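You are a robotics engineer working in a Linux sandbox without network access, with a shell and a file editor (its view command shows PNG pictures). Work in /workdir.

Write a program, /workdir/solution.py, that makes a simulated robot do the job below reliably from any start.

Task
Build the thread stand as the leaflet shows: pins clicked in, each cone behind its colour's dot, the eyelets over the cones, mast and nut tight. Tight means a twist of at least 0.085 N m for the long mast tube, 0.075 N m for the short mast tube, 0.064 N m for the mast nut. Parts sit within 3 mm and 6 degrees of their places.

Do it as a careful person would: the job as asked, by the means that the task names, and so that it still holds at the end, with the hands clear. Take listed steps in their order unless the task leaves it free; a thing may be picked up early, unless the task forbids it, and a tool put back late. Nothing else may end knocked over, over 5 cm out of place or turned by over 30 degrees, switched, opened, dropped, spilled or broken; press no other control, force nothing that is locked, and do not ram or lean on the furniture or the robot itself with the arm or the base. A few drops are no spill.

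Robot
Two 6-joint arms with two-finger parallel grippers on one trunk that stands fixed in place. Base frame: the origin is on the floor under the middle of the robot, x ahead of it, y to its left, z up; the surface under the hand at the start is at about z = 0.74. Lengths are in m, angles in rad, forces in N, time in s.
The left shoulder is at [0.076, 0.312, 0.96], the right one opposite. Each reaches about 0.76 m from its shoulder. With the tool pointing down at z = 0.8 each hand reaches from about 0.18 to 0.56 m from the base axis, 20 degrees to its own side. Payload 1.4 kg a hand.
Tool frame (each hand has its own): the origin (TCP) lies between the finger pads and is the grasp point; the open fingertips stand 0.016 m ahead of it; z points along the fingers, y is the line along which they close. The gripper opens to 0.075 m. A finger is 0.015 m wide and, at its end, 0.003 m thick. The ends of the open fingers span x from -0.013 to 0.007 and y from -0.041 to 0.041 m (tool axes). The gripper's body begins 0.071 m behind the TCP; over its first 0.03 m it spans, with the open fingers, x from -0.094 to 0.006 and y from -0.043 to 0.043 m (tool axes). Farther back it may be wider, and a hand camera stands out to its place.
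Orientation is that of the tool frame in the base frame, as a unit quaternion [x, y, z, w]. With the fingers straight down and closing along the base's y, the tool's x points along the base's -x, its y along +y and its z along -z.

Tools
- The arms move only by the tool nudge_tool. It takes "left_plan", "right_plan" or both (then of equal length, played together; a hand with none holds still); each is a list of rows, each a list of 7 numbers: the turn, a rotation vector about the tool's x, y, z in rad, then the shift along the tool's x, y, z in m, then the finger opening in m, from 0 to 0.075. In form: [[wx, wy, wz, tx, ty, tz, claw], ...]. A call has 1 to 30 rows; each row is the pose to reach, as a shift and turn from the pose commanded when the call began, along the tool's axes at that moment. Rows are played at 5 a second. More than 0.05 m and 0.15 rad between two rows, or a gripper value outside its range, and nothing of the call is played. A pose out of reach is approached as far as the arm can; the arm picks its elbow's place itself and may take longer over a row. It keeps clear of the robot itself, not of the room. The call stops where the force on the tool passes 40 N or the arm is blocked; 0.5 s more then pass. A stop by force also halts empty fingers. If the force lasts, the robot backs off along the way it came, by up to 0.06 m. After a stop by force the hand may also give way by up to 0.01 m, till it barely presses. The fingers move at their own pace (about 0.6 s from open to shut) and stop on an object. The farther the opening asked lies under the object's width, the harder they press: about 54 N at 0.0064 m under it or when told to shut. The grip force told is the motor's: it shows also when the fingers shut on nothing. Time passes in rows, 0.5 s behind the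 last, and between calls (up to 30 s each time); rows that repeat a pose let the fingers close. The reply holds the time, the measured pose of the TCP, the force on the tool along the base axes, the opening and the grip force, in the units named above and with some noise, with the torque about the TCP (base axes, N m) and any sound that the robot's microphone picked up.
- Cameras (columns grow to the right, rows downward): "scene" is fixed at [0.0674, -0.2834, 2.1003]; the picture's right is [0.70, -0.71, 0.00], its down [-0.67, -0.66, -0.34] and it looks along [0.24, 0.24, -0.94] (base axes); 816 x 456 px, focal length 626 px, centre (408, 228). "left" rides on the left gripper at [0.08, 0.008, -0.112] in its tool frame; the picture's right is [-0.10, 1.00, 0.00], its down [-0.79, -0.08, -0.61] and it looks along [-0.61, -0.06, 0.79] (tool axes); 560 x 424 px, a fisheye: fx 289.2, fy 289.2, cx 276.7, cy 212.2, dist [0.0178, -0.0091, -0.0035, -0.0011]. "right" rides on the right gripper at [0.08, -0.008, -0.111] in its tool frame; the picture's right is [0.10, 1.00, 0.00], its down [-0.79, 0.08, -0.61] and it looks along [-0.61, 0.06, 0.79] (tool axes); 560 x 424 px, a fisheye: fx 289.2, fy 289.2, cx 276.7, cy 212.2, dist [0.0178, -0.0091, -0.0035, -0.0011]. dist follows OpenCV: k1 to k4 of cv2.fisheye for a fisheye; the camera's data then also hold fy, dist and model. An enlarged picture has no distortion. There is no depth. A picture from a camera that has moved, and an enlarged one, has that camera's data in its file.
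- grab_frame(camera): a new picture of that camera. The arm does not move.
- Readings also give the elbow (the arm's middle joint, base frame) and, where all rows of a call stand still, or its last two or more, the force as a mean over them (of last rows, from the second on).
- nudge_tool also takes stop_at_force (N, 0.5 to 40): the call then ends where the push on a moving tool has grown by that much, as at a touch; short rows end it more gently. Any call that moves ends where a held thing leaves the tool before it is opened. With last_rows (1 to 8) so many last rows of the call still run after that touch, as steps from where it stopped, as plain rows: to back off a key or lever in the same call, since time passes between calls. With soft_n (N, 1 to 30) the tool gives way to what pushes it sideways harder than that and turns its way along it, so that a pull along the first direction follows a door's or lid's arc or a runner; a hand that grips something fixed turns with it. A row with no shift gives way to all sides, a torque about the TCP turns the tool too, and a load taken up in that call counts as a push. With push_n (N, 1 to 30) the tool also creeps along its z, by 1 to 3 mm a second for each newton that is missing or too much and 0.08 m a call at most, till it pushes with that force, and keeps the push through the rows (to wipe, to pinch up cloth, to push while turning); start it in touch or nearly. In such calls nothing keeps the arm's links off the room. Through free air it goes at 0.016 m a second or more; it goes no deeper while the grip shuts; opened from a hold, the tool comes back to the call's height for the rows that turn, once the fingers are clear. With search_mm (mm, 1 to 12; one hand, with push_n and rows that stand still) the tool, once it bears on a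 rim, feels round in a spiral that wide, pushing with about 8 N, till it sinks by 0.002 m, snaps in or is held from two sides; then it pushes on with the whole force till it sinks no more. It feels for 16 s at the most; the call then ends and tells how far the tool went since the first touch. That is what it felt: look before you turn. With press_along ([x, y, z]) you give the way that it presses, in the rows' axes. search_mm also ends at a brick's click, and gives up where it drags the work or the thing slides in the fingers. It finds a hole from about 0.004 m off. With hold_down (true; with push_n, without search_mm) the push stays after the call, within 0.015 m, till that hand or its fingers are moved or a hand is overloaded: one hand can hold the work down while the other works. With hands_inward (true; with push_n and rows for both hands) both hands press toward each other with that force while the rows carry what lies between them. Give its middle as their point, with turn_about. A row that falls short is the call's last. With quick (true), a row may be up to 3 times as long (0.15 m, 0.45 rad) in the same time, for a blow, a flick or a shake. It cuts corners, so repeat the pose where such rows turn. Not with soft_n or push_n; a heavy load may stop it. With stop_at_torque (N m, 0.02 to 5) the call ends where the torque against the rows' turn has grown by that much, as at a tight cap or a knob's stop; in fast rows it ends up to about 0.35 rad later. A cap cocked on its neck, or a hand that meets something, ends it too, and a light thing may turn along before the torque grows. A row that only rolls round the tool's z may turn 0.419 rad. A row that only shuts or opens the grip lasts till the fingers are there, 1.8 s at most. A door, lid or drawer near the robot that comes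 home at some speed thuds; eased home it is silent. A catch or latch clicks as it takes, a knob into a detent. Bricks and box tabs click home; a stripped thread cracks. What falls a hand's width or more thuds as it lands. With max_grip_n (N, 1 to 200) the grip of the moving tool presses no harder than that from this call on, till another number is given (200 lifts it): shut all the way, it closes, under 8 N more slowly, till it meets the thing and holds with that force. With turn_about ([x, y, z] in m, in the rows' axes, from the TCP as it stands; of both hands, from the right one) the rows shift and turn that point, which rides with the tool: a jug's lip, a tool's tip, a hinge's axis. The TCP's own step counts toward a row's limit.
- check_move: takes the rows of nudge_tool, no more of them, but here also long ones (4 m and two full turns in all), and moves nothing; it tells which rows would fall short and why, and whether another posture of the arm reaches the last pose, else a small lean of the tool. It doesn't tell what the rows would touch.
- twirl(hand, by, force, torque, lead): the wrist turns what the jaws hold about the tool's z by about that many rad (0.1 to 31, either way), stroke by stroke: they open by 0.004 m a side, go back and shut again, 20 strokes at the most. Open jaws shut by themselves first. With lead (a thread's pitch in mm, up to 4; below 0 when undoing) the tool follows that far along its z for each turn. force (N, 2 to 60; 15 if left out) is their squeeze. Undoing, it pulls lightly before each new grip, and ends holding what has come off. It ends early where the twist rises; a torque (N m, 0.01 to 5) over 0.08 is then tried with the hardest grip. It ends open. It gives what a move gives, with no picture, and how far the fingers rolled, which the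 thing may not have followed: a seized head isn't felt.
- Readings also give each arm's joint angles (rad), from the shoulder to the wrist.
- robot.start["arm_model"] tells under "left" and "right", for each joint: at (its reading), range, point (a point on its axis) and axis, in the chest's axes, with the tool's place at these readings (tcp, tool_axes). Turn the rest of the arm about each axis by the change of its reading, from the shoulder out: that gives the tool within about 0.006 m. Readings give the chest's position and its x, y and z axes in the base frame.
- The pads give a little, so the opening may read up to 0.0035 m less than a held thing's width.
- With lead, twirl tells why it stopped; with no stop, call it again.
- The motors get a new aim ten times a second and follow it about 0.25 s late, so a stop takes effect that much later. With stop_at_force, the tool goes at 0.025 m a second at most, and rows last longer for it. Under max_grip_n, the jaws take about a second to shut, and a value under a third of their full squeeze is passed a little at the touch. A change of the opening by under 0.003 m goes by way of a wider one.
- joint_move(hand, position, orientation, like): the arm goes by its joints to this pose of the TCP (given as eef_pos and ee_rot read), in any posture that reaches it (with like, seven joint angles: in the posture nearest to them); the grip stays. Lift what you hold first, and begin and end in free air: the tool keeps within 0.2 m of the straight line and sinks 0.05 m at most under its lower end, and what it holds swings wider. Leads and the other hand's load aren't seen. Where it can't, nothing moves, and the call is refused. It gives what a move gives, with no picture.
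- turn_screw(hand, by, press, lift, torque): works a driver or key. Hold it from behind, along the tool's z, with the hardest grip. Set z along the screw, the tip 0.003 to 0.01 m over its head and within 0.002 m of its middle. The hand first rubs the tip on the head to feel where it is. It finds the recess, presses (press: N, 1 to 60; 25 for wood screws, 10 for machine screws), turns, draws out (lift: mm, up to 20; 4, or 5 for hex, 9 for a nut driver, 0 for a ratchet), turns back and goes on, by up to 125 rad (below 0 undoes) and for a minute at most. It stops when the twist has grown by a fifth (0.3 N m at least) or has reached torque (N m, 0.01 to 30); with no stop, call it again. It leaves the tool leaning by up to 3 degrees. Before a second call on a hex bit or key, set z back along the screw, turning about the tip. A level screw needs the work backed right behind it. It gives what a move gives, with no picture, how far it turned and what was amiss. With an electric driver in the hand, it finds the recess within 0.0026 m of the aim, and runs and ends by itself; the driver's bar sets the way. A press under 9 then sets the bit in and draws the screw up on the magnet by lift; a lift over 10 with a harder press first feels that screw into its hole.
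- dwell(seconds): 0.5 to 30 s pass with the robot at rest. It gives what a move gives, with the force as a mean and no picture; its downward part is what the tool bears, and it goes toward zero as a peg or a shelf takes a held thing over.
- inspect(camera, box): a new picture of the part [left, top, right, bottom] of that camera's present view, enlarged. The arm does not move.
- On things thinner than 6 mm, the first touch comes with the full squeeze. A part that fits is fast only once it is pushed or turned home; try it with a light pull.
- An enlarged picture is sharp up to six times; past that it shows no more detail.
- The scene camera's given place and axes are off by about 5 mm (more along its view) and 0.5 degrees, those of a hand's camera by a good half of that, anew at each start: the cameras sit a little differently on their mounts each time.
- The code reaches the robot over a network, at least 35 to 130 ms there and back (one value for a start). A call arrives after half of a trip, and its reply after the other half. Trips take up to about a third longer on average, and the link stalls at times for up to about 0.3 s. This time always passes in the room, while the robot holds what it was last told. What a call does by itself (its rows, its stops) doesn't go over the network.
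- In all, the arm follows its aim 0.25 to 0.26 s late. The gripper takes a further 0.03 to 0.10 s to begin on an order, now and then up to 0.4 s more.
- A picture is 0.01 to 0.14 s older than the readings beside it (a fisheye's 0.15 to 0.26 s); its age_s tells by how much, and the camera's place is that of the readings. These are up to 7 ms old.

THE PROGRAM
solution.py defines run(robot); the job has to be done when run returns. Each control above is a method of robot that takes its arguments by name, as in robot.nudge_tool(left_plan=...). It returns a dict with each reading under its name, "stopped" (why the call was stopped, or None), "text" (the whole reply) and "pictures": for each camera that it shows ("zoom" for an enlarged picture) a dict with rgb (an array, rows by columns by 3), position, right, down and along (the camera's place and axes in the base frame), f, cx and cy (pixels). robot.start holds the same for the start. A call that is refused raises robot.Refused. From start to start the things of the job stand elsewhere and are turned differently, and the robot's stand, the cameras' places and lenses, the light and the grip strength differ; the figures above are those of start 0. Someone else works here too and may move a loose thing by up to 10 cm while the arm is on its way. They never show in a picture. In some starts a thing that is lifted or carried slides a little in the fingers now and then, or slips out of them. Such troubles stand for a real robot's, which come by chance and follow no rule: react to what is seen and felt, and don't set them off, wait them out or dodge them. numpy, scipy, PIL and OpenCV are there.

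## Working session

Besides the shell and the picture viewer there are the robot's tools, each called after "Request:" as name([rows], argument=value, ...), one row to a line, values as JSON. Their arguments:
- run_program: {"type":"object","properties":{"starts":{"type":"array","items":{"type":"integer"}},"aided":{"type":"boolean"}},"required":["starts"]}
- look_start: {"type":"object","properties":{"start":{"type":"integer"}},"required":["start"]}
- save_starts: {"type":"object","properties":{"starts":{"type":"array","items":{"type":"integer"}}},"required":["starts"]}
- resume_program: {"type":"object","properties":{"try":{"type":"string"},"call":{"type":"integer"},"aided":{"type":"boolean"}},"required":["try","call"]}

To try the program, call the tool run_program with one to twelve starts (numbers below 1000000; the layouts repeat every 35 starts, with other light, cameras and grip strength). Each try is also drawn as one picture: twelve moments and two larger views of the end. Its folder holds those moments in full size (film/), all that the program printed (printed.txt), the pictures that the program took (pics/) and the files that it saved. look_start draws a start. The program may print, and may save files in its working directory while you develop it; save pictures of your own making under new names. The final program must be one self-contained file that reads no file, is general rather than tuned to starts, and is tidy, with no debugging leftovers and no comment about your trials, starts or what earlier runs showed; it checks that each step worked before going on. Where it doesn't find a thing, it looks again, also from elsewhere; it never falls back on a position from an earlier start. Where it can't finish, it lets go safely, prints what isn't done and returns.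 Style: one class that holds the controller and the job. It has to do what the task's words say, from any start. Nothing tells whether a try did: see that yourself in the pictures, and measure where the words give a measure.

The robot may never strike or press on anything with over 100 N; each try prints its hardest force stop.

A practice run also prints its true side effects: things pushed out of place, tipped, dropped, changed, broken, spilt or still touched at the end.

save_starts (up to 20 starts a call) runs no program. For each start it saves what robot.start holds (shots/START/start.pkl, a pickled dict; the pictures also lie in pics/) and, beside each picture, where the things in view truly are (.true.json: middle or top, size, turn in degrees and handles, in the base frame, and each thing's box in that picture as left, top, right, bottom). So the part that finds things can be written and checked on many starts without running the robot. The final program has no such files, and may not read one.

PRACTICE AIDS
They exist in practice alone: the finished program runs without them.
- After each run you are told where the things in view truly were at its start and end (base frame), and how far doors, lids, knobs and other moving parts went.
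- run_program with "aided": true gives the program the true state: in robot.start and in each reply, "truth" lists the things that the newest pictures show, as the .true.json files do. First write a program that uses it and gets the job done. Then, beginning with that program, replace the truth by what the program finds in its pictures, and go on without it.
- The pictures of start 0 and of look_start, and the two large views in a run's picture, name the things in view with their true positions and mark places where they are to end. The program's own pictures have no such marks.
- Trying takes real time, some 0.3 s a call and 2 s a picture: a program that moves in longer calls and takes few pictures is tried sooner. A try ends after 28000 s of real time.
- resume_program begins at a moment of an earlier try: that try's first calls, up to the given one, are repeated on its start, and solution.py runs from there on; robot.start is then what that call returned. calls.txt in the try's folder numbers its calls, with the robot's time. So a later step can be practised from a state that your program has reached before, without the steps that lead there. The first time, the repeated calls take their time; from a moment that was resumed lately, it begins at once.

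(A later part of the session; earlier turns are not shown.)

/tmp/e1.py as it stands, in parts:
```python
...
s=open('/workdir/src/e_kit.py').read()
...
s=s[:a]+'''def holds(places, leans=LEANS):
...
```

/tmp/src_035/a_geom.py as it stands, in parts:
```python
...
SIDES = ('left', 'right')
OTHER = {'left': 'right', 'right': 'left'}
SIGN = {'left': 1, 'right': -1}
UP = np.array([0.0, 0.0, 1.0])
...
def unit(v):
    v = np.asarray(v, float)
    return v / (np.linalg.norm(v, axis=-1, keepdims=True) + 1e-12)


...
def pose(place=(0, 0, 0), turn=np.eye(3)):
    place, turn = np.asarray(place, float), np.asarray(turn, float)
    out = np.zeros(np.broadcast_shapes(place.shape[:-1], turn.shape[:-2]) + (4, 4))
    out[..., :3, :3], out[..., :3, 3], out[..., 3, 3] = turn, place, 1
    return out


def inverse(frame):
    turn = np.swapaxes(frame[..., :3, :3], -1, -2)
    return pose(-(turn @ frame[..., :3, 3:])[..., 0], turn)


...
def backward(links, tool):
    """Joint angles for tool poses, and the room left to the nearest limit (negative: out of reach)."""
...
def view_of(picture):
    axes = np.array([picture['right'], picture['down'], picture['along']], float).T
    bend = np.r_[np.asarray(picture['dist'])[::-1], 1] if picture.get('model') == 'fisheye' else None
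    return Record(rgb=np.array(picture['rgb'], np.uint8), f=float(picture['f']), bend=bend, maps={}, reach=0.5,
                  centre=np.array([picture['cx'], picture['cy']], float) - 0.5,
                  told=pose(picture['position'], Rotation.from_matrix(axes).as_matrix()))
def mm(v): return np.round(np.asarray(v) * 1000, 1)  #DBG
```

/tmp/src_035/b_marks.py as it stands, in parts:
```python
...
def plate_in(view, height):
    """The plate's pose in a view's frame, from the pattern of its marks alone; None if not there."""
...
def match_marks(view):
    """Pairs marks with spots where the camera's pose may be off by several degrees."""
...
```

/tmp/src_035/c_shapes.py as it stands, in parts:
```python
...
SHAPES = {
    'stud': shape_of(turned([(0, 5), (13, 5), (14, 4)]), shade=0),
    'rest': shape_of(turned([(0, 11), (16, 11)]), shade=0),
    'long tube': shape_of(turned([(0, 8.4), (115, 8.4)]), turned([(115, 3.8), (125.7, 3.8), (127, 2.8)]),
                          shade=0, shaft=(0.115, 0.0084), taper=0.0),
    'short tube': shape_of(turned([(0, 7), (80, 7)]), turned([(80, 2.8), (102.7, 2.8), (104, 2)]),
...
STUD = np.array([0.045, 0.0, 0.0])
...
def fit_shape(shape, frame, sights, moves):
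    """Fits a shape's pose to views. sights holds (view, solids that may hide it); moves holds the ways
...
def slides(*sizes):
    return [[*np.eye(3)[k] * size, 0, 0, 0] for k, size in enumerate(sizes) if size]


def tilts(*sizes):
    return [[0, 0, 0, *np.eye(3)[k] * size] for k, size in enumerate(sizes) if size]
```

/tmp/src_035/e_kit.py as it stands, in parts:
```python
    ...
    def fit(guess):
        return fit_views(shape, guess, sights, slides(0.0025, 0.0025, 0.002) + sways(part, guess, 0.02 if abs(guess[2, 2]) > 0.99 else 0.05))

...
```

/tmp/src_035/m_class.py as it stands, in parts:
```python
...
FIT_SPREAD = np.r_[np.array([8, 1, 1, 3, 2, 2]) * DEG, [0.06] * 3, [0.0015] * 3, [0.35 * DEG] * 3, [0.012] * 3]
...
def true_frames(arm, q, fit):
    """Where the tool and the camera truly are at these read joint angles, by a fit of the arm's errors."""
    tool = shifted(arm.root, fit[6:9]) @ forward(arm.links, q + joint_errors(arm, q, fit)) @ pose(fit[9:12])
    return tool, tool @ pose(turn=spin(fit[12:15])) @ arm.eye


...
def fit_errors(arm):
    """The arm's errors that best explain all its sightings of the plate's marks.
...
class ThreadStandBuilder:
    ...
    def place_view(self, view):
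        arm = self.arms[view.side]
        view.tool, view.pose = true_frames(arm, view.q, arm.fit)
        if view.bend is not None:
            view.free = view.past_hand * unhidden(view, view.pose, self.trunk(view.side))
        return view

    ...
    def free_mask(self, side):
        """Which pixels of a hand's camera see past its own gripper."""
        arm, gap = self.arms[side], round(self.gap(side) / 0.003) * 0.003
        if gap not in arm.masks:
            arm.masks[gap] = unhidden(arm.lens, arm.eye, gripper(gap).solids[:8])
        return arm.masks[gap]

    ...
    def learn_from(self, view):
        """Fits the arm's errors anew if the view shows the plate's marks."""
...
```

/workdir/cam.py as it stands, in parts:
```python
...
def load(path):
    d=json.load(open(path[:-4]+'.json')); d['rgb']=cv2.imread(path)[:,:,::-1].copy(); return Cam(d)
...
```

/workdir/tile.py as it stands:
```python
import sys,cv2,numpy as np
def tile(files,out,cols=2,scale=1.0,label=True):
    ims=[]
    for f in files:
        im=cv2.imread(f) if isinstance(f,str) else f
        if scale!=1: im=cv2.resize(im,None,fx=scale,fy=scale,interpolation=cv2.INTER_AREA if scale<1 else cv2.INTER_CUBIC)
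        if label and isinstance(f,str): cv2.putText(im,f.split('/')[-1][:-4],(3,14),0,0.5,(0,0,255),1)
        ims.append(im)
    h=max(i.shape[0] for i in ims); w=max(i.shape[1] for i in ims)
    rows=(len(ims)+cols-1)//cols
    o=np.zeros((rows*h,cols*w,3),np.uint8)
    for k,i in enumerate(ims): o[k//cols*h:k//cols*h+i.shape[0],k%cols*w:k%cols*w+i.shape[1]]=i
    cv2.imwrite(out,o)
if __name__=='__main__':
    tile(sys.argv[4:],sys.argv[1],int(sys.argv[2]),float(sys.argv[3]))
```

```bash
cd /workdir; cat an.py | head -60; cat runs/035_start551/pics/1434_zoom.json; echo; cat runs/035_start551/pics/1552_right.json; echo; grep -n "def view_of" -A16 src/*.py; sed -n 500,516p src/m_class.py; sed -n 205,265p src/c_shapes.py; ls runs/035_start551/pics/*.png | sed 's/.*\///' | sort -n | head -70 | tr '\n' ' '
```

```text
import sys; sys.path.insert(0,'/workdir')
from dev import *
from tile import tile
np.set_printoptions(precision=3,suppress=True,linewidth=200)
def loadrun(run,recal=False):
    D=pickle.load(open(f'/workdir/runs/{run}/log.pkl','rb'))
    b=ThreadStandBuilder(Record(start=D['start']))
    for s in SIDES: b.arms[s].__dict__.update(D['arms'][s])
    V=[]; b.base=D.get('base')
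    import glob
    fs=sorted([f for f in glob.glob(f'/workdir/runs/{run}/pics/*.png') if not f.split('/')[-1].startswith('000')],key=lambda f:int(f.split('/')[-1].split('_')[0]))
    for k,d in enumerate(D['views']):
        v=Record(**d); V.append(v)
        if 'rgb' not in d:
            v.file=fs[k]; v.rgb=cv2.imread(fs[k])[:,:,::-1].copy()
            if v.whole: b.reply=v.reply; v.past_hand=v.free=b.free_mask(v.side)
        v.whole=hasattr(v,'free') or d.get('whole',False); v.maps={}; v.reach=getattr(v,"reach",0.5); v.pose0=v.pose; b.place_view(v)
    if recal:
        import re
        for a in b.arms.values(): a.eye=a.mount; a.eye_shifts=[]; a.sightings=[]; a.fit=np.r_[a.fit[:9],np.zeros(9)]; a.masks.clear()
        for v in V[:recal if recal>1 else 24]:
            if not v.whole: break
            b.learn_from(v)
        for v in V:
            b.place_view(v)
            if v.whole and hasattr(v,'reply'): b.reply=v.reply; v.free=b.free_mask(v.side)*unhidden(v,v.pose,b.trunk(v.side))
    b.reply=[r for n,a,r in D['log'] if 'left_eef_pos' in r][-1]; b.saved=D['parts']
    return b,V,D['log']
def bgr(a): return np.clip(a,0,255).astype(np.uint8)[:,:,::-1].copy()
def overlay(v,items,gain=0.8,scale=1):
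    im=bgr(255*(v.rgb/255)**gain)
    if scale!=1: im=cv2.resize(im,None,fx=scale,fy=scale,interpolation=cv2.INTER_CUBIC)
    for kind,F in items:
        ln=outline(SHAPES[kind],F,v,[])
        for q in ln.pixels: cv2.circle(im,tuple(np.rint(((q+.5)*scale-.5)*16).astype(int)),10,(0,0,255),-1,cv2.LINE_AA,4)
    return im
def crop(v,items,centre,half=0.04,out=200):
    c=project(v,centre); h=half*v.f/np.linalg.norm(centre-v.pose[:3,3]); k=out/(2*h)
    M=np.array([[k,0,out/2-k*c[0]],[0,k,out/2-k*c[1]]]); im=bgr(cv2.warpAffine(255*(v.rgb/255)**0.7,M,(out,out),flags=cv2.INTER_CUBIC))
    for kind,F in items:
        for q in outline(SHAPES[kind],F,v,[]).pixels: cv2.circle(im,tuple(np.rint((M@[*q,1])*16).astype(int)),10,(0,0,255),-1,cv2.LINE_AA,4)
    return im
def sideview(v,origin,ex,ey,xr,yr,res,grid=0.01,gain=1):
    xs=np.arange(xr[0],xr[1],res); ys=np.arange(yr[1],yr[0],-res)
    P=np.array(origin)+xs[None,:,None]*np.array(ex)+ys[:,None,None]*np.array(ey)
    im=bgr(255*(np.maximum(sample(v.rgb,project(v,P)),0)/255)**(1/gain))
    ov=im.copy()
    for k in range(int(np.ceil(xr[0]/grid)),int(xr[1]/grid)+1):
        x=int(round((k*grid-xr[0])/res)); cv2.line(ov,(x,0),(x,len(ys)),(0,255,255) if k else (0,0,255),1); cv2.putText(im,'%d'%round(k*grid*1000),(x+1,10),0,0.33,(255,0,255),1);cv2.putText(ov,'%d'%round(k*grid*1000),(x+1,10),0,0.33,(255,0,255),1)
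    for k in range(int(np.ceil(yr[0]/grid)),int(yr[1]/grid)+1):
        y=int(round((yr[1]-k*grid)/res)); cv2.line(ov,(0,y),(len(xs),y),(0,255,255) if k else (0,0,255),1); cv2.putText(im,'%d'%round(k*grid*1000),(1,y-1),0,0.33,(255,0,255),1);cv2.putText(ov,'%d'%round(k*grid*1000),(1,y-1),0,0.33,(255,0,255),1)
    return cv2.addWeighted(im,0.7,ov,0.3,0)

def truth_of(run):
    import fake
    T,O=fake.layout(int(run.split('start')[1])%35); out=[]
    for t in T:
        if t['name'] in KIND:
            k=KIND[t['name']]; c=np.array(t['centre'])-O; col=None
            if k=='cone': col=[['green','red'],['blue','yellow']][int(c[0]>-0.098)][int(c[1]<-0.222)]
{"position": [0.3534, -0.0165, 1.0396], "right": [0.385, 0.9075, -0.1678], "down": [0.2366, 0.0788, 0.9685], "along": [0.8921, -0.4126, -0.1843], "f": 1755.5, "cx": 287.6, "cy": 588.0, "age_s": 0.201}
{"position": [0.2535, -0.0859, 0.954], "right": [-0.1492, 0.9862, -0.0719], "down": [0.4389, 0.1313, 0.8889], "along": [0.886, 0.1011, -0.4524], "f": 289.2, "cx": 276.7, "cy": 212.2, "fy": 289.2, "dist": [0.0178, -0.0091, -0.0035, -0.0011], "model": "fisheye", "age_s": 0.184}
src/a_geom.py:212:def view_of(picture):
src/a_geom.py-213-    axes = np.array([picture['right'], picture['down'], picture['along']], float).T
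src/a_geom.py-214-    bend = np.r_[np.asarray(picture['dist'])[::-1], 1] if picture.get('model') == 'fisheye' else None
src/a_geom.py-215-    return Record(rgb=np.array(picture['rgb'], np.uint8), f=float(picture['f']), bend=bend, maps={}, reach=0.5,
src/a_geom.py-216-                  centre=np.array([picture['cx'], picture['cy']], float) - 0.5,
src/a_geom.py-217-                  told=pose(picture['position'], Rotation.from_matrix(axes).as_matrix()))
src/a_geom.py-218-def mm(v): return np.round(np.asarray(v) * 1000, 1)  #DBG
            views += self.calibrate(side)
        self.find_trunk()
        self.first_views = views = self.survey(table_cells(0.04), views, times=4, learn=True)
        edge = find_leaflet(views)
        if edge is not None:
            self.leaflet = carry(edge, LEAFLET / 1000)
        self.search(views, table_cells(0.005), 5)
        if self.missing():
            raise RuntimeError('a %s is not to be found' % self.missing()[0].kind)
        for part in self.parts[1:]:
            for place in HANDLING[part.kind].rests:
                part.home = part.frame
                self.fixtures.append(carry(part.frame, [*place, 0]) * [1, 1, 0] + BOARD * UP + SHAPES['rest'].cloud)

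    def candidates(self, kind, colour, count, views, cells, fallen=False):
        """Where some pictures seem to show a kind of part, apart from the parts whose places are known."""
        known = [carry(frame, piece) for shape, frame in self.known() for piece in shape.pieces]
    ridge = np.maximum(size - gaussian_filter1d(size, 3, axis=1, mode='nearest'), 0)
    return ridge / (0.008 + cv2.dilate(ridge, np.ones((1, 9), np.uint8))) * np.tanh(size / (0.12 if shade else 0.05)) ** 0.5


def best_shift(strength, slopes, weights, search):
    """The parameters (in units of their spreads) that lay most outline points on edges.
    slopes tells by how many pixels each of them moves each point along its normal."""
    rows, half = np.arange(len(strength)), strength.shape[1] // 2
    offsets = (np.arange(strength.shape[1]) - half) / 2
    count, starts = slopes.shape[1], np.zeros((1, slopes.shape[1]))
    if search:
        spread = np.linalg.norm(slopes, axis=1).mean()
        wide = cv2.dilate(strength, np.ones((1, 2 * int(1 + spread / 4) + 1), np.uint8))
        tries = np.random.default_rng(0).normal(size=(3000, count)) * np.linspace(0.2, 1.3, 3000)[:, None]
        cells = np.clip(np.rint(2 * tries @ slopes.T).astype(int) + half, 0, 2 * half)
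        order = np.argsort(0.5 * (tries ** 2).sum(axis=1) - wide[rows, cells] @ weights)
        for shift in tries[order[:60]]:
            if len(starts) < 7 and np.abs((starts - shift) @ slopes.T).mean(axis=1).min() > 1 + spread / 6:
                starts = np.vstack([starts, shift])
    best = None
    for shift in starts:
        for width in (3, 2, 1.5, 1, 1, 0.8, 0.8) if search else (1.5, 1, 1, 0.8, 0.8, 0.8):
            due = slopes @ shift
            pull = strength * np.exp(-0.5 * ((offsets - due[:, None]) / width) ** 2)
            mass = pull.sum(axis=1) + 1e-9
            trust = weights * mass / (mass + 0.7)
            grip = slopes.T @ (slopes * trust[:, None]) / width ** 2 + np.eye(count)
            target = due + 1.4 * (pull @ offsets / mass - due)
            shift = np.linalg.solve(grip, slopes.T @ (trust * target) / width ** 2)
        hits = (strength * (np.abs(offsets - (slopes @ shift)[:, None]) < 0.8)).max(axis=1)
        score = hits @ weights - 0.5 * shift @ shift
        if best is None or score > best.score:
            best = Record(shift=shift, score=score, share=hits @ weights / weights.sum(), grip=grip)
    return best


def fit_outline(shape, frame, sights, moves):
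    moves = np.array(moves, float)
    best = Record(frame=frame, share=0.0, seen=0.0, score=0.0)
    for search in (True, False):
        middle, parts = carry(frame, shape.middle), []
        for view, screens in sights:
            line = outline(shape, frame, view, screens)
            if line.weights.sum() > 3:
                moved = line.points + 0.01 * (moves[:, None, :3] + np.cross(moves[:, None, 3:], line.points - middle))
                line.slopes = (100 * (project(view, moved) - line.pixels) * line.normals).sum(axis=2).T
                parts.append((view, line))
        if not parts:
            return best
        slopes = np.vstack([np.c_[line.slopes, np.outer(line.scale * (0.0005 if shape.shade else 0.0002), np.eye(len(parts))[k])]
                            for k, (_, line) in enumerate(parts)])
        reach = int(np.clip(2.5 * np.linalg.norm(slopes, axis=1).max(), 6, 70)) if search else 6
        strength = np.vstack([edge_strength(view, line.pixels, line.normals, reach, shape.shade) for view, line in parts])
        weights = np.concatenate([line.weights for _, line in parts])
        best = best_shift(strength, slopes, weights, search)
        step = best.shift[:len(moves)] @ moves
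        frame = pose(middle + step[:3], spin(step[3:])) @ pose(-middle) @ frame
        best.frame, best.seen = frame, weights.sum()
    return best


000_left.png 000_right.png 000_scene.png 003_left.png 006_left.png 009_left.png 012_left.png 016_left.png 018_left.png 021_left.png 023_left.png 026_left.png 030_right.png 032_right.png 036_right.png 038_right.png 041_right.png 043_right.png 046_right.png 048_right.png 051_right.png 054_right.png 059_left.png 063_right.png 067_left.png 070_left.png 074_right.png 076_right.png 080_left.png 083_right.png 087_left.png 089_left.png 093_right.png 096_left.png 100_left.png 102_left.png 106_right.png 108_right.png 109_zoom.png 112_right.png 113_zoom.png 115_right.png 116_zoom.png 118_right.png 119_zoom.png 122_right.png 123_zoom.png 125_right.png 126_zoom.png 128_right.png 129_zoom.png 132_right.png 133_zoom.png 135_right.png 136_zoom.png 138_right.png 139_zoom.png 142_right.png 143_zoom.png 145_right.png 146_zoom.png 149_right.png 150_zoom.png 152_right.png 153_zoom.png 155_right.png 156_zoom.png 160_left.png 161_zoom.png 163_left.png 
```

```bash
cd /workdir; cat > un.py <<'E'
from an import *
import glob,json,os
def load_unaided(run,verbose=False):
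    st=pickle.load(open('/workdir/shots/%s/start.pkl'%run.split('start')[1],'rb'))
    b=ThreadStandBuilder(Record(start=st))
    fs=sorted([f for f in glob.glob(f'/workdir/runs/{run}/pics/*.png') if not os.path.basename(f).startswith('000')],key=lambda f:int(os.path.basename(f).split('_')[0]))
    def get(f,side=None):
        p=json.load(open(f[:-4]+'.json')); p['rgb']=cv2.imread(f)[:,:,::-1].copy(); v=view_of(p)
        v.side=side or os.path.basename(f)[:-4].split('_')[1]
        if v.side=='zoom':
            v.side=max(SIDES,key=lambda s:backward(b.arms[s].links,v.told@inverse(b.arms[s].mount))[1]+0.3*SIGN[s]*(v.told@inverse(b.arms[s].mount)@[0,0,-0.2,1])[1])
        a=b.arms[v.side]; v.past_hand=b.free_mask(v.side); v.q=backward(a.links,v.told@inverse(a.mount))[0]; v.file=f
        return b.place_view(v)
    first=next(k for k,f in enumerate(fs) if 'zoom' in f); V=[]
    for f in fs[:first-1]:
        v=get(f); arm=b.arms[v.side]
        if not arm.sightings:
            plate=plate_in(v,0.0)
            if plate is not None:
                for one in (arm,b.arms[OTHER[v.side]]): one.root=one.root if one.sightings else inverse(plate)@one.root
        n=len(arm.sightings); b.learn_from(v); V.append(v)
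        if verbose: print(os.path.basename(f),len(arm.sightings)-n and len(arm.sightings[-1].points),(arm.fit/FIT_SPREAD).round(1))
    return b,fs,get,V
E
cat > /tmp/c.py <<'E'
import sys; sys.path.insert(0,'/workdir')
from un import *
for run in sys.argv[1:]:
    b,fs,get,V=load_unaided(run,len(sys.argv)==2)
    n=[int(os.path.basename(f).split('_')[0]) for f in fs]
    k=max(i for i in range(len(n)-1) if n[i+1]-n[i]>60)
    best=None
    for side in SIDES:
        S=[(get(f,side),[]) for f in fs[k-1:k+1]]
        F=pose(STUD+0.215*UP)
        r=[fit_shape(SHAPES['nut'],F,S,slides(0.003,0.003,z)+tilts(.015,.015)) for z in (0.001,0.004)]
        if best is None or r[1].share>best[1][1].share: best=side,r
    side,r=best; a=b.arms[side]
    print(run,side,[(mm(f.frame[:3,3]-F[:3,3]).tolist(),round(float(f.share),2)) for f in r],len(a.sightings),mm(a.eye_shifts).tolist())
    print('    ',(a.fit/FIT_SPREAD).round(1))
E
python /tmp/c.py 035_start551; python /tmp/c.py $(ls runs | grep '03[25]_')
```

```text
003_left.png 8 [ 0.2  0.3  0.2  0.8 -0.8  0.1 -0.2 -0.7  0.1  0.  -0.  -0.  -0.2 -0.   0.   0.1  0.   0. ]
006_left.png 8 [ 0.9  0.3 -0.1  0.4 -0.4  2.6 -0.7 -1.   0.1  0.3  0.1 -0.1 -0.8  0.7  0.3  0.1  0.   0. ]
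009_left.png 8 [ 0.9 -0.1  0.2  0.5 -0.3  2.7 -0.6 -1.1  0.   0.6  0.  -0.3 -0.3  0.4  0.3  0.2  0.3  0.1]
012_left.png 8 [ 0.9  0.  -0.3  0.6 -0.3  2.8 -0.7 -1.   0.  -0.5 -0.  -0.1 -0.   0.6  0.4  0.5  0.4  0.1]
016_left.png 8 [ 0.9 -0.1 -0.2  0.6 -0.3  2.8 -0.7 -1.1 -0.  -0.  -0.  -0.2  0.   0.3  0.4  0.5  0.3  0.1]
018_left.png 8 [ 0.9  0.1  0.3  0.4 -0.3  2.7 -0.7 -1.   0.1  0.   0.1  0.8 -0.1  0.4  0.3 -0.   0.  -0.1]
021_left.png 0 [ 0.9  0.1  0.3  0.4 -0.3  2.7 -0.7 -1.   0.1  0.   0.1  0.8 -0.1  0.4  0.3 -0.   0.  -0.1]
023_left.png 8 [ 0.9  0.3  0.2  0.4 -0.3  2.7 -0.6 -1.   0.1 -0.3  0.1  0.4 -0.1  0.5  0.3 -0.3 -0.1 -0.1]
026_left.png 8 [ 0.9  0.1 -0.1  0.4 -0.3  2.7 -0.6 -1.   0.  -0.4 -0.   0.5  0.   0.7  0.4 -0.1  1.2  1.5]
030_right.png 8 [ 0.2 -0.5 -0.4 -1.3 -0.4  0.1 -0.5 -0.6 -0.   0.  -0.  -0.  -0.1 -0.1  0.  -0.1 -0.1 -0. ]
032_right.png 7 [ 0.6 -0.2 -0.6 -1.3  0.2  1.5 -0.3 -0.8  0.   0.4  0.  -0.3 -0.2  1.1  0.2 -0.  -0.1  0. ]
036_right.png 8 [ 0.5 -0.2  0.4 -1.5  0.2  1.3 -0.3 -0.8  0.1  0.9 -0.1  0.4 -1.1  1.3  0.2 -0.2  0.   0.1]
038_right.png 8 [ 0.3 -1.7  3.8 -2.1  0.3  0.8 -0.2 -0.6  0.1  2.5  0.3 -3.6 -3.8  1.9  0.1 -2.8  1.9  1. ]
041_right.png 7 [  0.4   1.4   1.5  -1.8   0.2   1.   -0.3  -0.7   0.1   0.4   0.6  -0.8  -2.2   1.3   0.1 -10.8  -0.1   0. ]
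043_right.png 7 [  0.4   1.8   1.3  -1.7   0.2   1.1  -0.3  -0.7   0.1  -0.4   1.   -0.9  -2.4   1.7   0.  -11.2  -0.2  -0. ]
046_right.png 0 [  0.4   1.8   1.3  -1.7   0.2   1.1  -0.3  -0.7   0.1  -0.4   1.   -0.9  -2.4   1.7   0.  -11.2  -0.2  -0. ]
048_right.png 8 [  0.4   2.2   1.   -1.7   0.3   1.2  -0.3  -0.7   0.1  -0.6   1.5  -0.3  -1.3   1.5  -0.  -12.2   0.2   0.1]
051_right.png 8 [ 0.5  1.4  1.1 -1.8  0.3  1.3 -0.3 -0.8  0.1 -0.5  1.2 -0.7 -1.6  1.4  0.  -8.5  0.7  0.5]
054_right.png 6 [ 0.5  1.3  1.2 -1.7  0.4  1.4 -0.3 -0.8  0.1 -0.3  0.9 -1.  -1.5  1.1  0.1 -7.8  0.5  0.3]
059_left.png 0 [ 0.9  0.1 -0.1  0.4 -0.3  2.7 -0.6 -1.   0.  -0.4 -0.   0.5  0.   0.7  0.4 -0.1  1.2  1.5]
063_right.png 0 [ 0.5  1.3  1.2 -1.7  0.4  1.4 -0.3 -0.8  0.1 -0.3  0.9 -1.  -1.5  1.1  0.1 -7.8  0.5  0.3]
067_left.png 0 [ 0.9  0.1 -0.1  0.4 -0.3  2.7 -0.6 -1.   0.  -0.4 -0.   0.5  0.   0.7  0.4 -0.1  1.2  1.5]
070_left.png 0 [ 0.9  0.1 -0.1  0.4 -0.3  2.7 -0.6 -1.   0.  -0.4 -0.   0.5  0.   0.7  0.4 -0.1  1.2  1.5]
074_right.png 0 [ 0.5  1.3  1.2 -1.7  0.4  1.4 -0.3 -0.8  0.1 -0.3  0.9 -1.  -1.5  1.1  0.1 -7.8  0.5  0.3]
076_right.png 6 [ 0.5  1.   1.2 -1.8  0.3  1.5 -0.3 -0.8  0.1 -0.2  0.8 -1.3 -1.4  0.8  0.1 -6.1  0.3  0.3]
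080_left.png 7 [ 0.9  0.3 -0.2  0.4 -0.3  2.6 -0.6 -1.   0.  -0.4  0.1  0.2 -0.   0.5  0.3  0.1  1.3  1.8]
083_right.png 0 [ 0.5  1.   1.2 -1.8  0.3  1.5 -0.3 -0.8  0.1 -0.2  0.8 -1.3 -1.4  0.8  0.1 -6.1  0.3  0.3]
087_left.png 5 [ 0.9  0.4 -0.2  0.4 -0.3  2.6 -0.6 -1.   0.1 -0.4  0.1  0.2 -0.1  0.5  0.3  0.1  1.1  1.7]
089_left.png 0 [ 0.9  0.4 -0.2  0.4 -0.3  2.6 -0.6 -1.   0.1 -0.4  0.1  0.2 -0.1  0.5  0.3  0.1  1.1  1.7]
093_right.png 0 [ 0.5  1.   1.2 -1.8  0.3  1.5 -0.3 -0.8  0.1 -0.2  0.8 -1.3 -1.4  0.8  0.1 -6.1  0.3  0.3]
096_left.png 0 [ 0.9  0.4 -0.2  0.4 -0.3  2.6 -0.6 -1.   0.1 -0.4  0.1  0.2 -0.1  0.5  0.3  0.1  1.1  1.7]
100_left.png 8 [ 0.9  0.5 -0.3  0.4 -0.3  2.6 -0.6 -1.   0.1 -0.2  0.1  0.3 -0.1  0.6  0.3  0.   1.1  1.6]
102_left.png 0 [ 0.9  0.5 -0.3  0.4 -0.3  2.6 -0.6 -1.   0.1 -0.2  0.1  0.3 -0.1  0.6  0.3  0.   1.1  1.6]
106_right.png 0 [ 0.5  1.   1.2 -1.8  0.3  1.5 -0.3 -0.8  0.1 -0.2  0.8 -1.3 -1.4  0.8  0.1 -6.1  0.3  0.3]
035_start551 right [([-0.7, -0.2, -0.8], 0.1), ([-1.3, -1.7, 2.0], 0.11)] 10 [[-1.9, 1.0, 2.2], [-2.1, 1.0, 2.6], [-2.0, 1.0, 2.2]]
     [ 0.5  1.   1.2 -1.8  0.3  1.5 -0.3 -0.8  0.1 -0.2  0.8 -1.3 -1.4  0.8  0.1 -6.1  0.3  0.3]
032_start457 left [([4.7, 2.1, -0.1], 0.21), ([2.3, 2.8, 7.1], 0.65)] 11 [[4.9, -0.4, -2.2], [4.7, -0.3, -1.8], [4.9, -0.3, -1.9]]
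     [-0.1  0.3 -0.5 -0.7  0.3  0.3 -0.3  0.4  0.1 -0.5  0.1 -0.6 -0.  -0.5  0.   0.3  0.1  0.1]
032_start464 left [([2.2, 1.2, -0.2], 0.48), ([1.8, 1.0, 0.0], 0.52)] 11 [[-1.1, 0.1, 3.1], [-1.1, 0.1, 3.1], [-1.1, 0.0, 2.7]]
     [ 0.2 -0.2 -0.2  0.9 -0.6 -0.  -0.1 -0.5 -0.  -0.9  0.1 -1.8  0.6  0.2 -0.   0.9 -0.1 -0. ]
032_start471 left [([2.1, 0.6, -1.8], 0.42), ([2.1, 0.6, -1.4], 0.48)] 11 [[-1.7, -0.8, 0.8], [-1.7, -0.9, 0.8], [-1.7, -0.8, 1.0]]
     [-0.2 -0.3 -0.8 -1.  -0.7 -0.2 -0.4  0.5  0.1 -0.4 -0.2 -0.   1.3  0.5 -0.   1.2  1.3  1.7]
032_start478 left [([0.2, -1.0, -0.4], 0.41), ([0.7, -1.4, -0.3], 0.42)] 11 [[-0.7, 0.2, 7.9], [-0.8, 0.2, 7.1], [-0.8, 0.1, 8.5]]
     [-0.1 -0.  -0.3  0.4 -0.7 -0.8  0.1 -0.3 -0.  -0.5 -0.5 -0.8 -0.7  1.3 -0.   0.5  0.1  0.3]
035_start526 left [([0.3, -0.2, -0.3], 0.25), ([0.3, 4.8, 5.2], 0.65)] 9 [[-1.5, 1.9, 0.2], [-1.5, 1.9, 0.7], [-1.5, 1.8, 0.3]]
     [ 0.4  1.4 -0.9  0.2  0.3  1.  -0.2 -0.3  0.1 -0.7 -0.3 -0.8  0.2 -0.2  0.2 -0.1  0.   0.2]
035_start531 left [([2.5, 1.6, -1.3], 0.53), ([1.2, 1.3, -0.8], 0.47)] 9 [[-3.8, -0.7, -1.1], [-4.0, -0.8, -1.0], [-3.9, -0.8, -0.9]]
     [-0.2  0.  -0.1 -1.3 -0.4  0.1 -0.3  0.5  0.1 -1.1 -0.3 -1.   0.5  0.8  0.1  1.4 -0.7 -0.7]
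035_start535 left [([2.4, -1.2, -1.2], 0.53), ([2.1, -1.3, -1.3], 0.58)] 11 [[0.3, 0.2, -2.0], [0.5, 0.3, -2.4], [0.3, 0.2, -2.1]]
     [ 0.6  0.2 -0.3  1.2  0.1  1.6 -0.1 -0.8 -0.1 -1.  -0.4 -1.8 -0.3  0.6  0.3  0.8 -1.2 -0.9]
035_start542 left [([0.3, 0.3, -0.1], 0.47), ([0.3, 0.3, -0.1], 0.47)] 10 [[-0.3, -1.6, 2.5], [-0.3, -1.7, 2.5], [-0.4, -1.7, 2.6]]
     [ 0.1  0.2 -0.3  0.2 -0.1  0.3 -0.1 -0.2  0.  -0.7 -0.1 -0.8 -0.5  0.3  0.1 -0.8 -0.6  0.1]
035_start547 left [([3.1, 0.3, -0.3], 0.61), ([3.2, 0.6, -0.5], 0.57)] 10 [[-0.5, 1.1, -1.8], [-0.7, 1.1, -1.3], [-0.6, 1.1, -1.5]]
     [ 0.1  0.5 -0.4  0.7  1.3 -0.   0.4 -0.1  0.  -1.  -0.3 -0.5 -0.5  1.2  0.   0.5  0.7  0.6]
035_start551 right [([-0.7, -0.2, -0.8], 0.1), ([-1.3, -1.7, 2.0], 0.11)] 10 [[-1.9, 1.0, 2.2], [-2.1, 1.0, 2.6], [-2.0, 1.0, 2.2]]
     [ 0.5  1.   1.2 -1.8  0.3  1.5 -0.3 -0.8  0.1 -0.2  0.8 -1.3 -1.4  0.8  0.1 -6.1  0.3  0.3]
```

```bash
cd /workdir; cat > /tmp/c2.py <<'E'
import sys; sys.path.insert(0,'/workdir')
from un import *
b,fs,get,V=load_unaided(sys.argv[1])
a=b.arms['right']; S=list(a.sightings); fit0=a.fit.copy()
def res(a,s,fit):
    cam=true_frames(a,s.q,fit)[1]; due=unit((s.points-cam[:3,3])@cam[:3,:3]); d=(due-s.rays)*1000
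    return np.linalg.norm(d.mean(axis=0)), np.linalg.norm(d-d.mean(axis=0),axis=1).max()
print('all',[tuple(np.round(res(a,s,fit0),1).tolist()) for s in S])
for k in range(len(S)):
    a.sightings=S[:k]+S[k+1:]; a.fit=np.r_[fit0[:9],np.zeros(9)]; f=fit_errors(a)
    print(k,S[k].q.round(2),(f/FIT_SPREAD).round(1)); print('    ',[tuple(np.round(res(a,s,f),1).tolist()) for s in S])
ims=[]
a.fit=fit0
for v in V:
    if v.side=='right' and len(ims)<9:
        b.place_view(v); im=bgr(v.rgb); m,px=match_marks(v)
        for k,p in zip(m,px): cv2.putText(im,str(k),tuple(np.rint(p).astype(int)),0,0.4,(255,0,255),1)
        cv2.putText(im,os.path.basename(v.file),(3,14),0,0.5,(0,0,255),1); ims.append(im)
tile(ims,'/tmp/v.png',3,0.9)
E
python /tmp/c2.py 035_start551; sed -n 25,50p runs/035_start551/calls.txt | tr '\n' ';'
```

```text
all [(12.0, 1.7), (8.1, 1.6), (7.5, 1.8), (17.2, 6.6), (4.9, 2.0), (6.4, 2.1), (5.9, 1.5), (2.7, 1.2), (4.1, 1.2), (11.7, 1.6)]
0 [0.59 0.33 1.35 1.19 0.12 0.44] [ 0.5  1.7  1.7 -2.   0.3  1.5 -0.3 -0.8  0.2 -0.2  0.7 -1.2 -1.7  0.5  0.1 -7.9 -0.1 -0.3]
     [(17.4, 2.9), (8.5, 1.9), (8.1, 1.8), (11.0, 5.3), (5.5, 2.2), (8.3, 2.0), (7.9, 1.6), (2.5, 1.4), (5.2, 1.6), (11.0, 1.9)]
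1 [-0.12  0.58  1.43  1.38 -0.84 -1.81] [ 0.5  0.8  1.6 -1.8  0.4  1.5 -0.3 -0.8  0.1 -0.5  1.1 -1.6 -1.7  0.7  0.  -6.3 -0.3 -0.2]
     [(12.5, 1.9), (14.7, 2.7), (8.4, 1.7), (15.3, 6.3), (4.7, 2.3), (1.7, 1.4), (5.1, 1.5), (2.4, 1.2), (4.2, 1.3), (13.3, 1.8)]
2 [0.9  0.3  1.83 0.91 0.85 1.3 ] [ 0.5  1.   0.5 -1.6  0.4  1.5 -0.3 -0.8  0.1 -0.4  1.2 -1.  -1.5  1.1  0.  -6.7  2.   1.3]
     [(12.3, 1.8), (7.7, 1.4), (13.6, 3.6), (14.6, 5.6), (3.5, 1.7), (6.3, 2.2), (7.8, 1.6), (2.0, 1.9), (4.6, 1.4), (11.9, 1.9)]
3 [0.62 0.95 0.68 1.44 0.16 0.84] [ 0.6  0.  -0.1 -1.3  0.1  1.6 -0.3 -0.9  0.1 -0.1  0.4 -0.6 -0.6  0.6  0.2  0.1 -0.2  0.2]
     [(2.4, 0.9), (6.5, 1.9), (1.8, 0.9), (43.9, 13.8), (1.0, 1.0), (2.2, 1.8), (1.1, 1.1), (1.0, 0.8), (2.1, 0.5), (3.9, 0.9)]
4 [0.91 0.02 2.24 0.18 0.45 0.41] [ 0.5  0.2  2.3 -2.1  0.4  1.6 -0.2 -0.8  0.1 -0.5  0.8 -3.2 -1.4  0.9  0.1 -4.6  2.3  1.6]
     [(11.3, 1.6), (8.2, 1.4), (5.7, 1.8), (12.6, 6.3), (17.5, 6.3), (7.7, 2.5), (6.0, 1.8), (3.9, 1.0), (2.8, 1.4), (11.0, 1.8)]
5 [ 0.41  0.59  1.31  1.29 -0.21 -1.46] [ 0.5  1.   1.5 -1.9  0.3  1.5 -0.3 -0.8  0.1  0.6  0.2 -1.1 -1.2  0.6  0.2 -6.5  0.1  0.1]
     [(14.0, 1.7), (2.6, 0.7), (6.9, 1.9), (15.8, 6.0), (6.3, 2.5), (14.4, 3.5), (6.2, 1.5), (3.6, 1.3), (3.8, 1.1), (11.3, 1.4)]
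6 [0.2  0.48 1.48 1.05 0.02 0.14] [ 0.5  1.2  1.5 -1.8  0.3  1.6 -0.2 -0.8  0.1 -0.5  0.7 -2.2 -1.9  1.   0.1 -6.7 -0.4  0. ]
     [(13.0, 2.0), (8.9, 1.4), (8.4, 2.0), (14.1, 5.6), (5.1, 1.9), (6.5, 2.5), (11.5, 2.8), (2.8, 1.3), (3.0, 1.3), (10.7, 1.8)]
7 [ 0.89 -0.05  2.12  0.93  0.84  1.26] [ 0.5  1.1  1.2 -1.7  0.3  1.4 -0.3 -0.8  0.1 -0.2  0.9 -1.3 -1.3  0.7  0.1 -7.   0.2  0.2]
     [(12.2, 1.8), (7.8, 1.8), (6.1, 1.8), (15.8, 6.3), (4.9, 2.0), (6.6, 2.1), (5.7, 1.4), (5.4, 1.7), (5.0, 1.3), (13.8, 1.9)]
8 [ 0.71 -0.01  1.74  1.47 -0.01  0.66] [ 0.5  1.   1.2 -1.8  0.3  1.4 -0.3 -0.8  0.1 -0.3  1.  -1.2 -1.5  0.9  0.1 -6.4  0.5  0.5]
     [(12.5, 1.8), (8.0, 1.7), (7.3, 1.9), (15.7, 6.4), (4.8, 1.8), (6.1, 2.0), (5.5, 1.5), (3.7, 1.2), (6.1, 1.4), (12.7, 1.8)]
9 [ 0.31 -0.23  2.11  1.15  0.04  0.26] [ 0.5  1.3  1.2 -1.7  0.4  1.4 -0.3 -0.8  0.1 -0.3  0.9 -1.  -1.5  1.1  0.1 -7.8  0.5  0.3]
     [(11.9, 1.8), (9.2, 1.9), (7.2, 2.0), (14.4, 5.6), (4.8, 1.9), (6.0, 2.0), (5.3, 1.5), (5.6, 1.6), (6.6, 1.4), (16.3, 2.1)]
25 48.1 s grab_frame;26 54.9 s nudge_tool;27 56.1 s nudge_tool;28 56.1 s grab_frame;29 58.8 s nudge_tool;30 58.8 s grab_frame;31 61.9 s nudge_tool;32 61.9 s grab_frame;33 66.5 s nudge_tool;34 66.5 s grab_frame;35 70.0 s nudge_tool;36 70.0 s grab_frame;37 72.6 s nudge_tool;38 72.7 s grab_frame;39 75.7 s nudge_tool;40 75.8 s grab_frame;41 78.2 s nudge_tool;42 79.2 s nudge_tool;43 79.3 s grab_frame;44 81.5 s nudge_tool;45 83.7 s nudge_tool;46 84.6 s nudge_tool;47 84.7 s grab_frame;48 87.1 s nudge_tool;49 90.7 s nudge_tool;50 90.7 s grab_frame;Traceback (most recent call last):
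  File "/tmp/c2.py", line 17, in <module>
    for k,p in zip(m,px): cv2.putText(im,str(k),tuple(np.rint(p).astype(int)),0,0.4,(255,0,255),1)
               ~~~^^^^^^
TypeError: 'NoneType' object is not iterable
```

View /tmp/v.png

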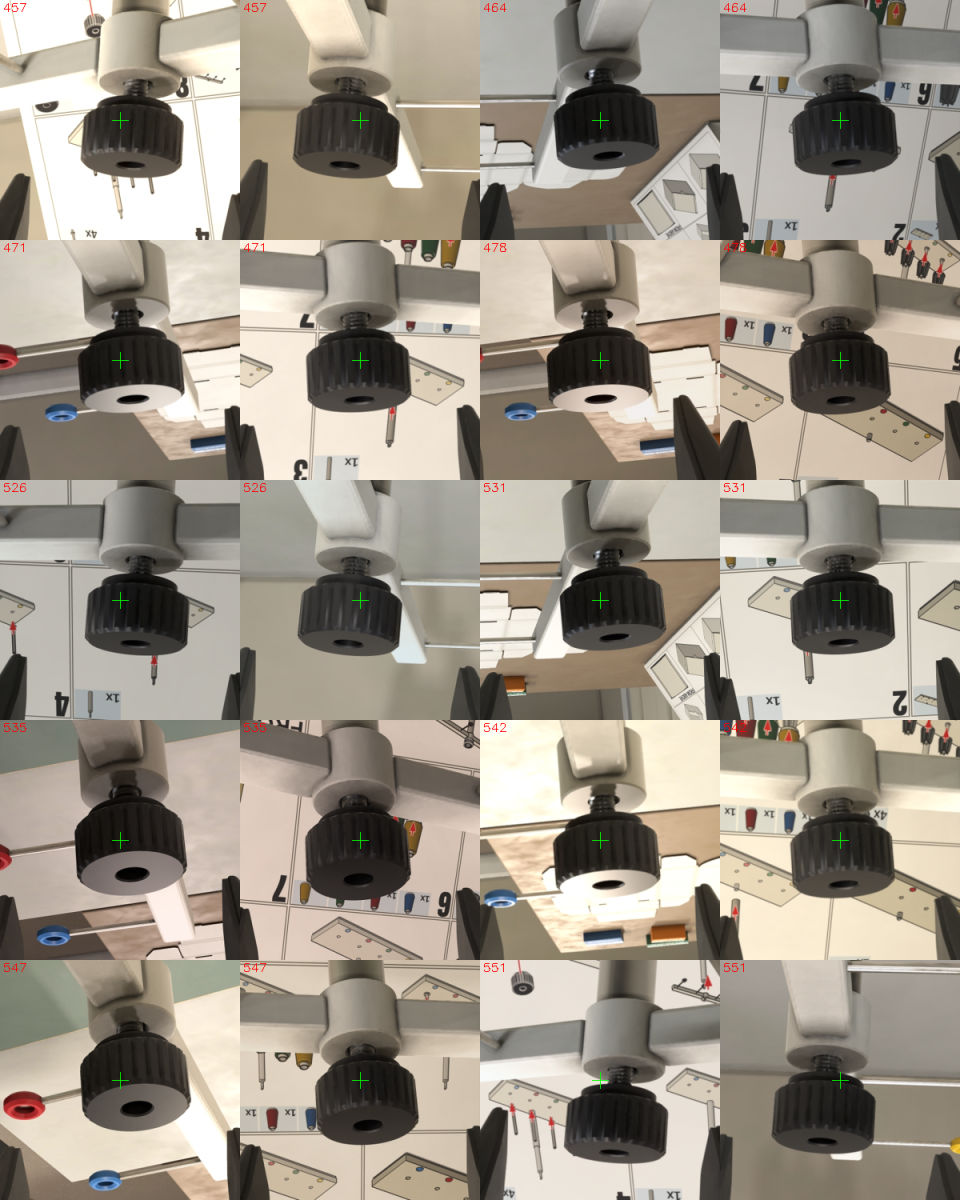

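```bash
cd /workdir; sed -i 's/for k,p in zip(m,px)/for k,p in zip(m,px if m else [])/' /tmp/c2.py; python /tmp/c2.py 035_start551 >/dev/null; cat runs/035_start551/pics/03{6,8}_right.json; echo; cat > /tmp/c3.py <<'E'
import sys,glob; sys.path.insert(0,'/workdir')
from an import *
def res(a,s,fit):
    cam=true_frames(a,s.q,fit)[1]; due=unit((s.points-cam[:3,3])@cam[:3,:3]); d=(due-s.rays)*1000
    return np.linalg.norm(d.mean(axis=0))
for f in sorted(glob.glob('runs/0{}_start*/log.pkl'.format('[23][05-9134]'))):
    if int(f[5:8])<25: continue
    try: D=pickle.load(open(f,'rb'))
    except Exception as e: continue
    for side in SIDES:
        a=Record(**D['arms'][side])
        if len(a.sightings)<6: continue
        r=[res(a,s,a.fit) for s in a.sightings]
        print(f[5:17],side[0],np.round(r).astype(int),'maxpar %.1f'%np.abs(a.fit/FIT_SPREAD).max())
E
python /tmp/c3.py | awk '{print}' | sort -t'r' -k9 | head -0; python /tmp/c3.py > /tmp/c3.txt; wc -l /tmp/c3.txt; awk '{print $NF, $0}' /tmp/c3.txt | sort -rn | head -20
```

```text
{"position": [0.2286, -0.03, 0.9316], "right": [0.4095, 0.8953, -0.1753], "down": [0.1415, 0.1275, 0.9817], "along": [0.9013, -0.4268, -0.0744], "f": 289.2, "cx": 276.7, "cy": 212.2, "fy": 289.2, "dist": [0.0178, -0.0091, -0.0035, -0.0011], "model": "fisheye", "age_s": 0.173}{"position": [0.343, -0.002, 1.0128], "right": [0.1263, 0.9897, -0.0687], "down": [0.6834, -0.0365, 0.7291], "along": [0.719, -0.1391, -0.681], "f": 289.2, "cx": 276.7, "cy": 212.2, "fy": 289.2, "dist": [0.0178, -0.0091, -0.0035, -0.0011], "model": "fisheye", "age_s": 0.171}
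96 /tmp/c3.txt
3.0 033_start495 r [ 3  5  1 17  3  8  2  6  6] maxpar 3.0
2.5 033_start494 r [1 1 2 3 4 0 3 1 1 1] maxpar 2.5
2.5 027_start252 l [12  4  2  5  7  5 15 28  6  7  2] maxpar 2.5
1.9 033_start497 l [4 1 2 2 2 6 3 2 2 2] maxpar 1.9
1.9 029_start337 r [2 3 5 1 1 4 2 2 1 4] maxpar 1.9
1.8 033_start498 l [2 2 3 1 3 1 6 0 3] maxpar 1.8
1.8 029_start322 l [3 4 4 6 2 2 8 1 6 1 3] maxpar 1.8
1.8 027_start259 l [4 5 1 1 0 2 3 2 4 2 1] maxpar 1.8
1.7 029_start332 r [1 6 3 3 3 3 1 2 5 3] maxpar 1.7
1.7 029_start332 l [2 1 1 2 3 3 3 1 2 3 1] maxpar 1.7
1.7 029_start316 r [4 3 1 0 2 4 4 4 2] maxpar 1.7
1.7 027_start255 l [3 2 6 3 1 1 3 5 0 4] maxpar 1.7
1.7 027_start251 r [6 2 4 2 2 1 4 4 2 3 3] maxpar 1.7
1.7 025_start220 l [2 3 0 1 3 0 1 3 2 2] maxpar 1.7
1.6 034_start519 l [3 7 2 1 2 3 3 2 1 3] maxpar 1.6
1.6 031_start450 r [3 3 1 3 3 2 2 1] maxpar 1.6
1.6 030_start428 r [2 2 1 2 2 3 1 2] maxpar 1.6
1.6 030_start403 l [4 3 4 0 2 3 1 1] maxpar 1.6
1.6 030_start400 l [2 3 3 3 2 2 2 6] maxpar 1.6
1.6 029_start337 l [2 2 0 2 4 0 2 5 1] maxpar 1.6
```

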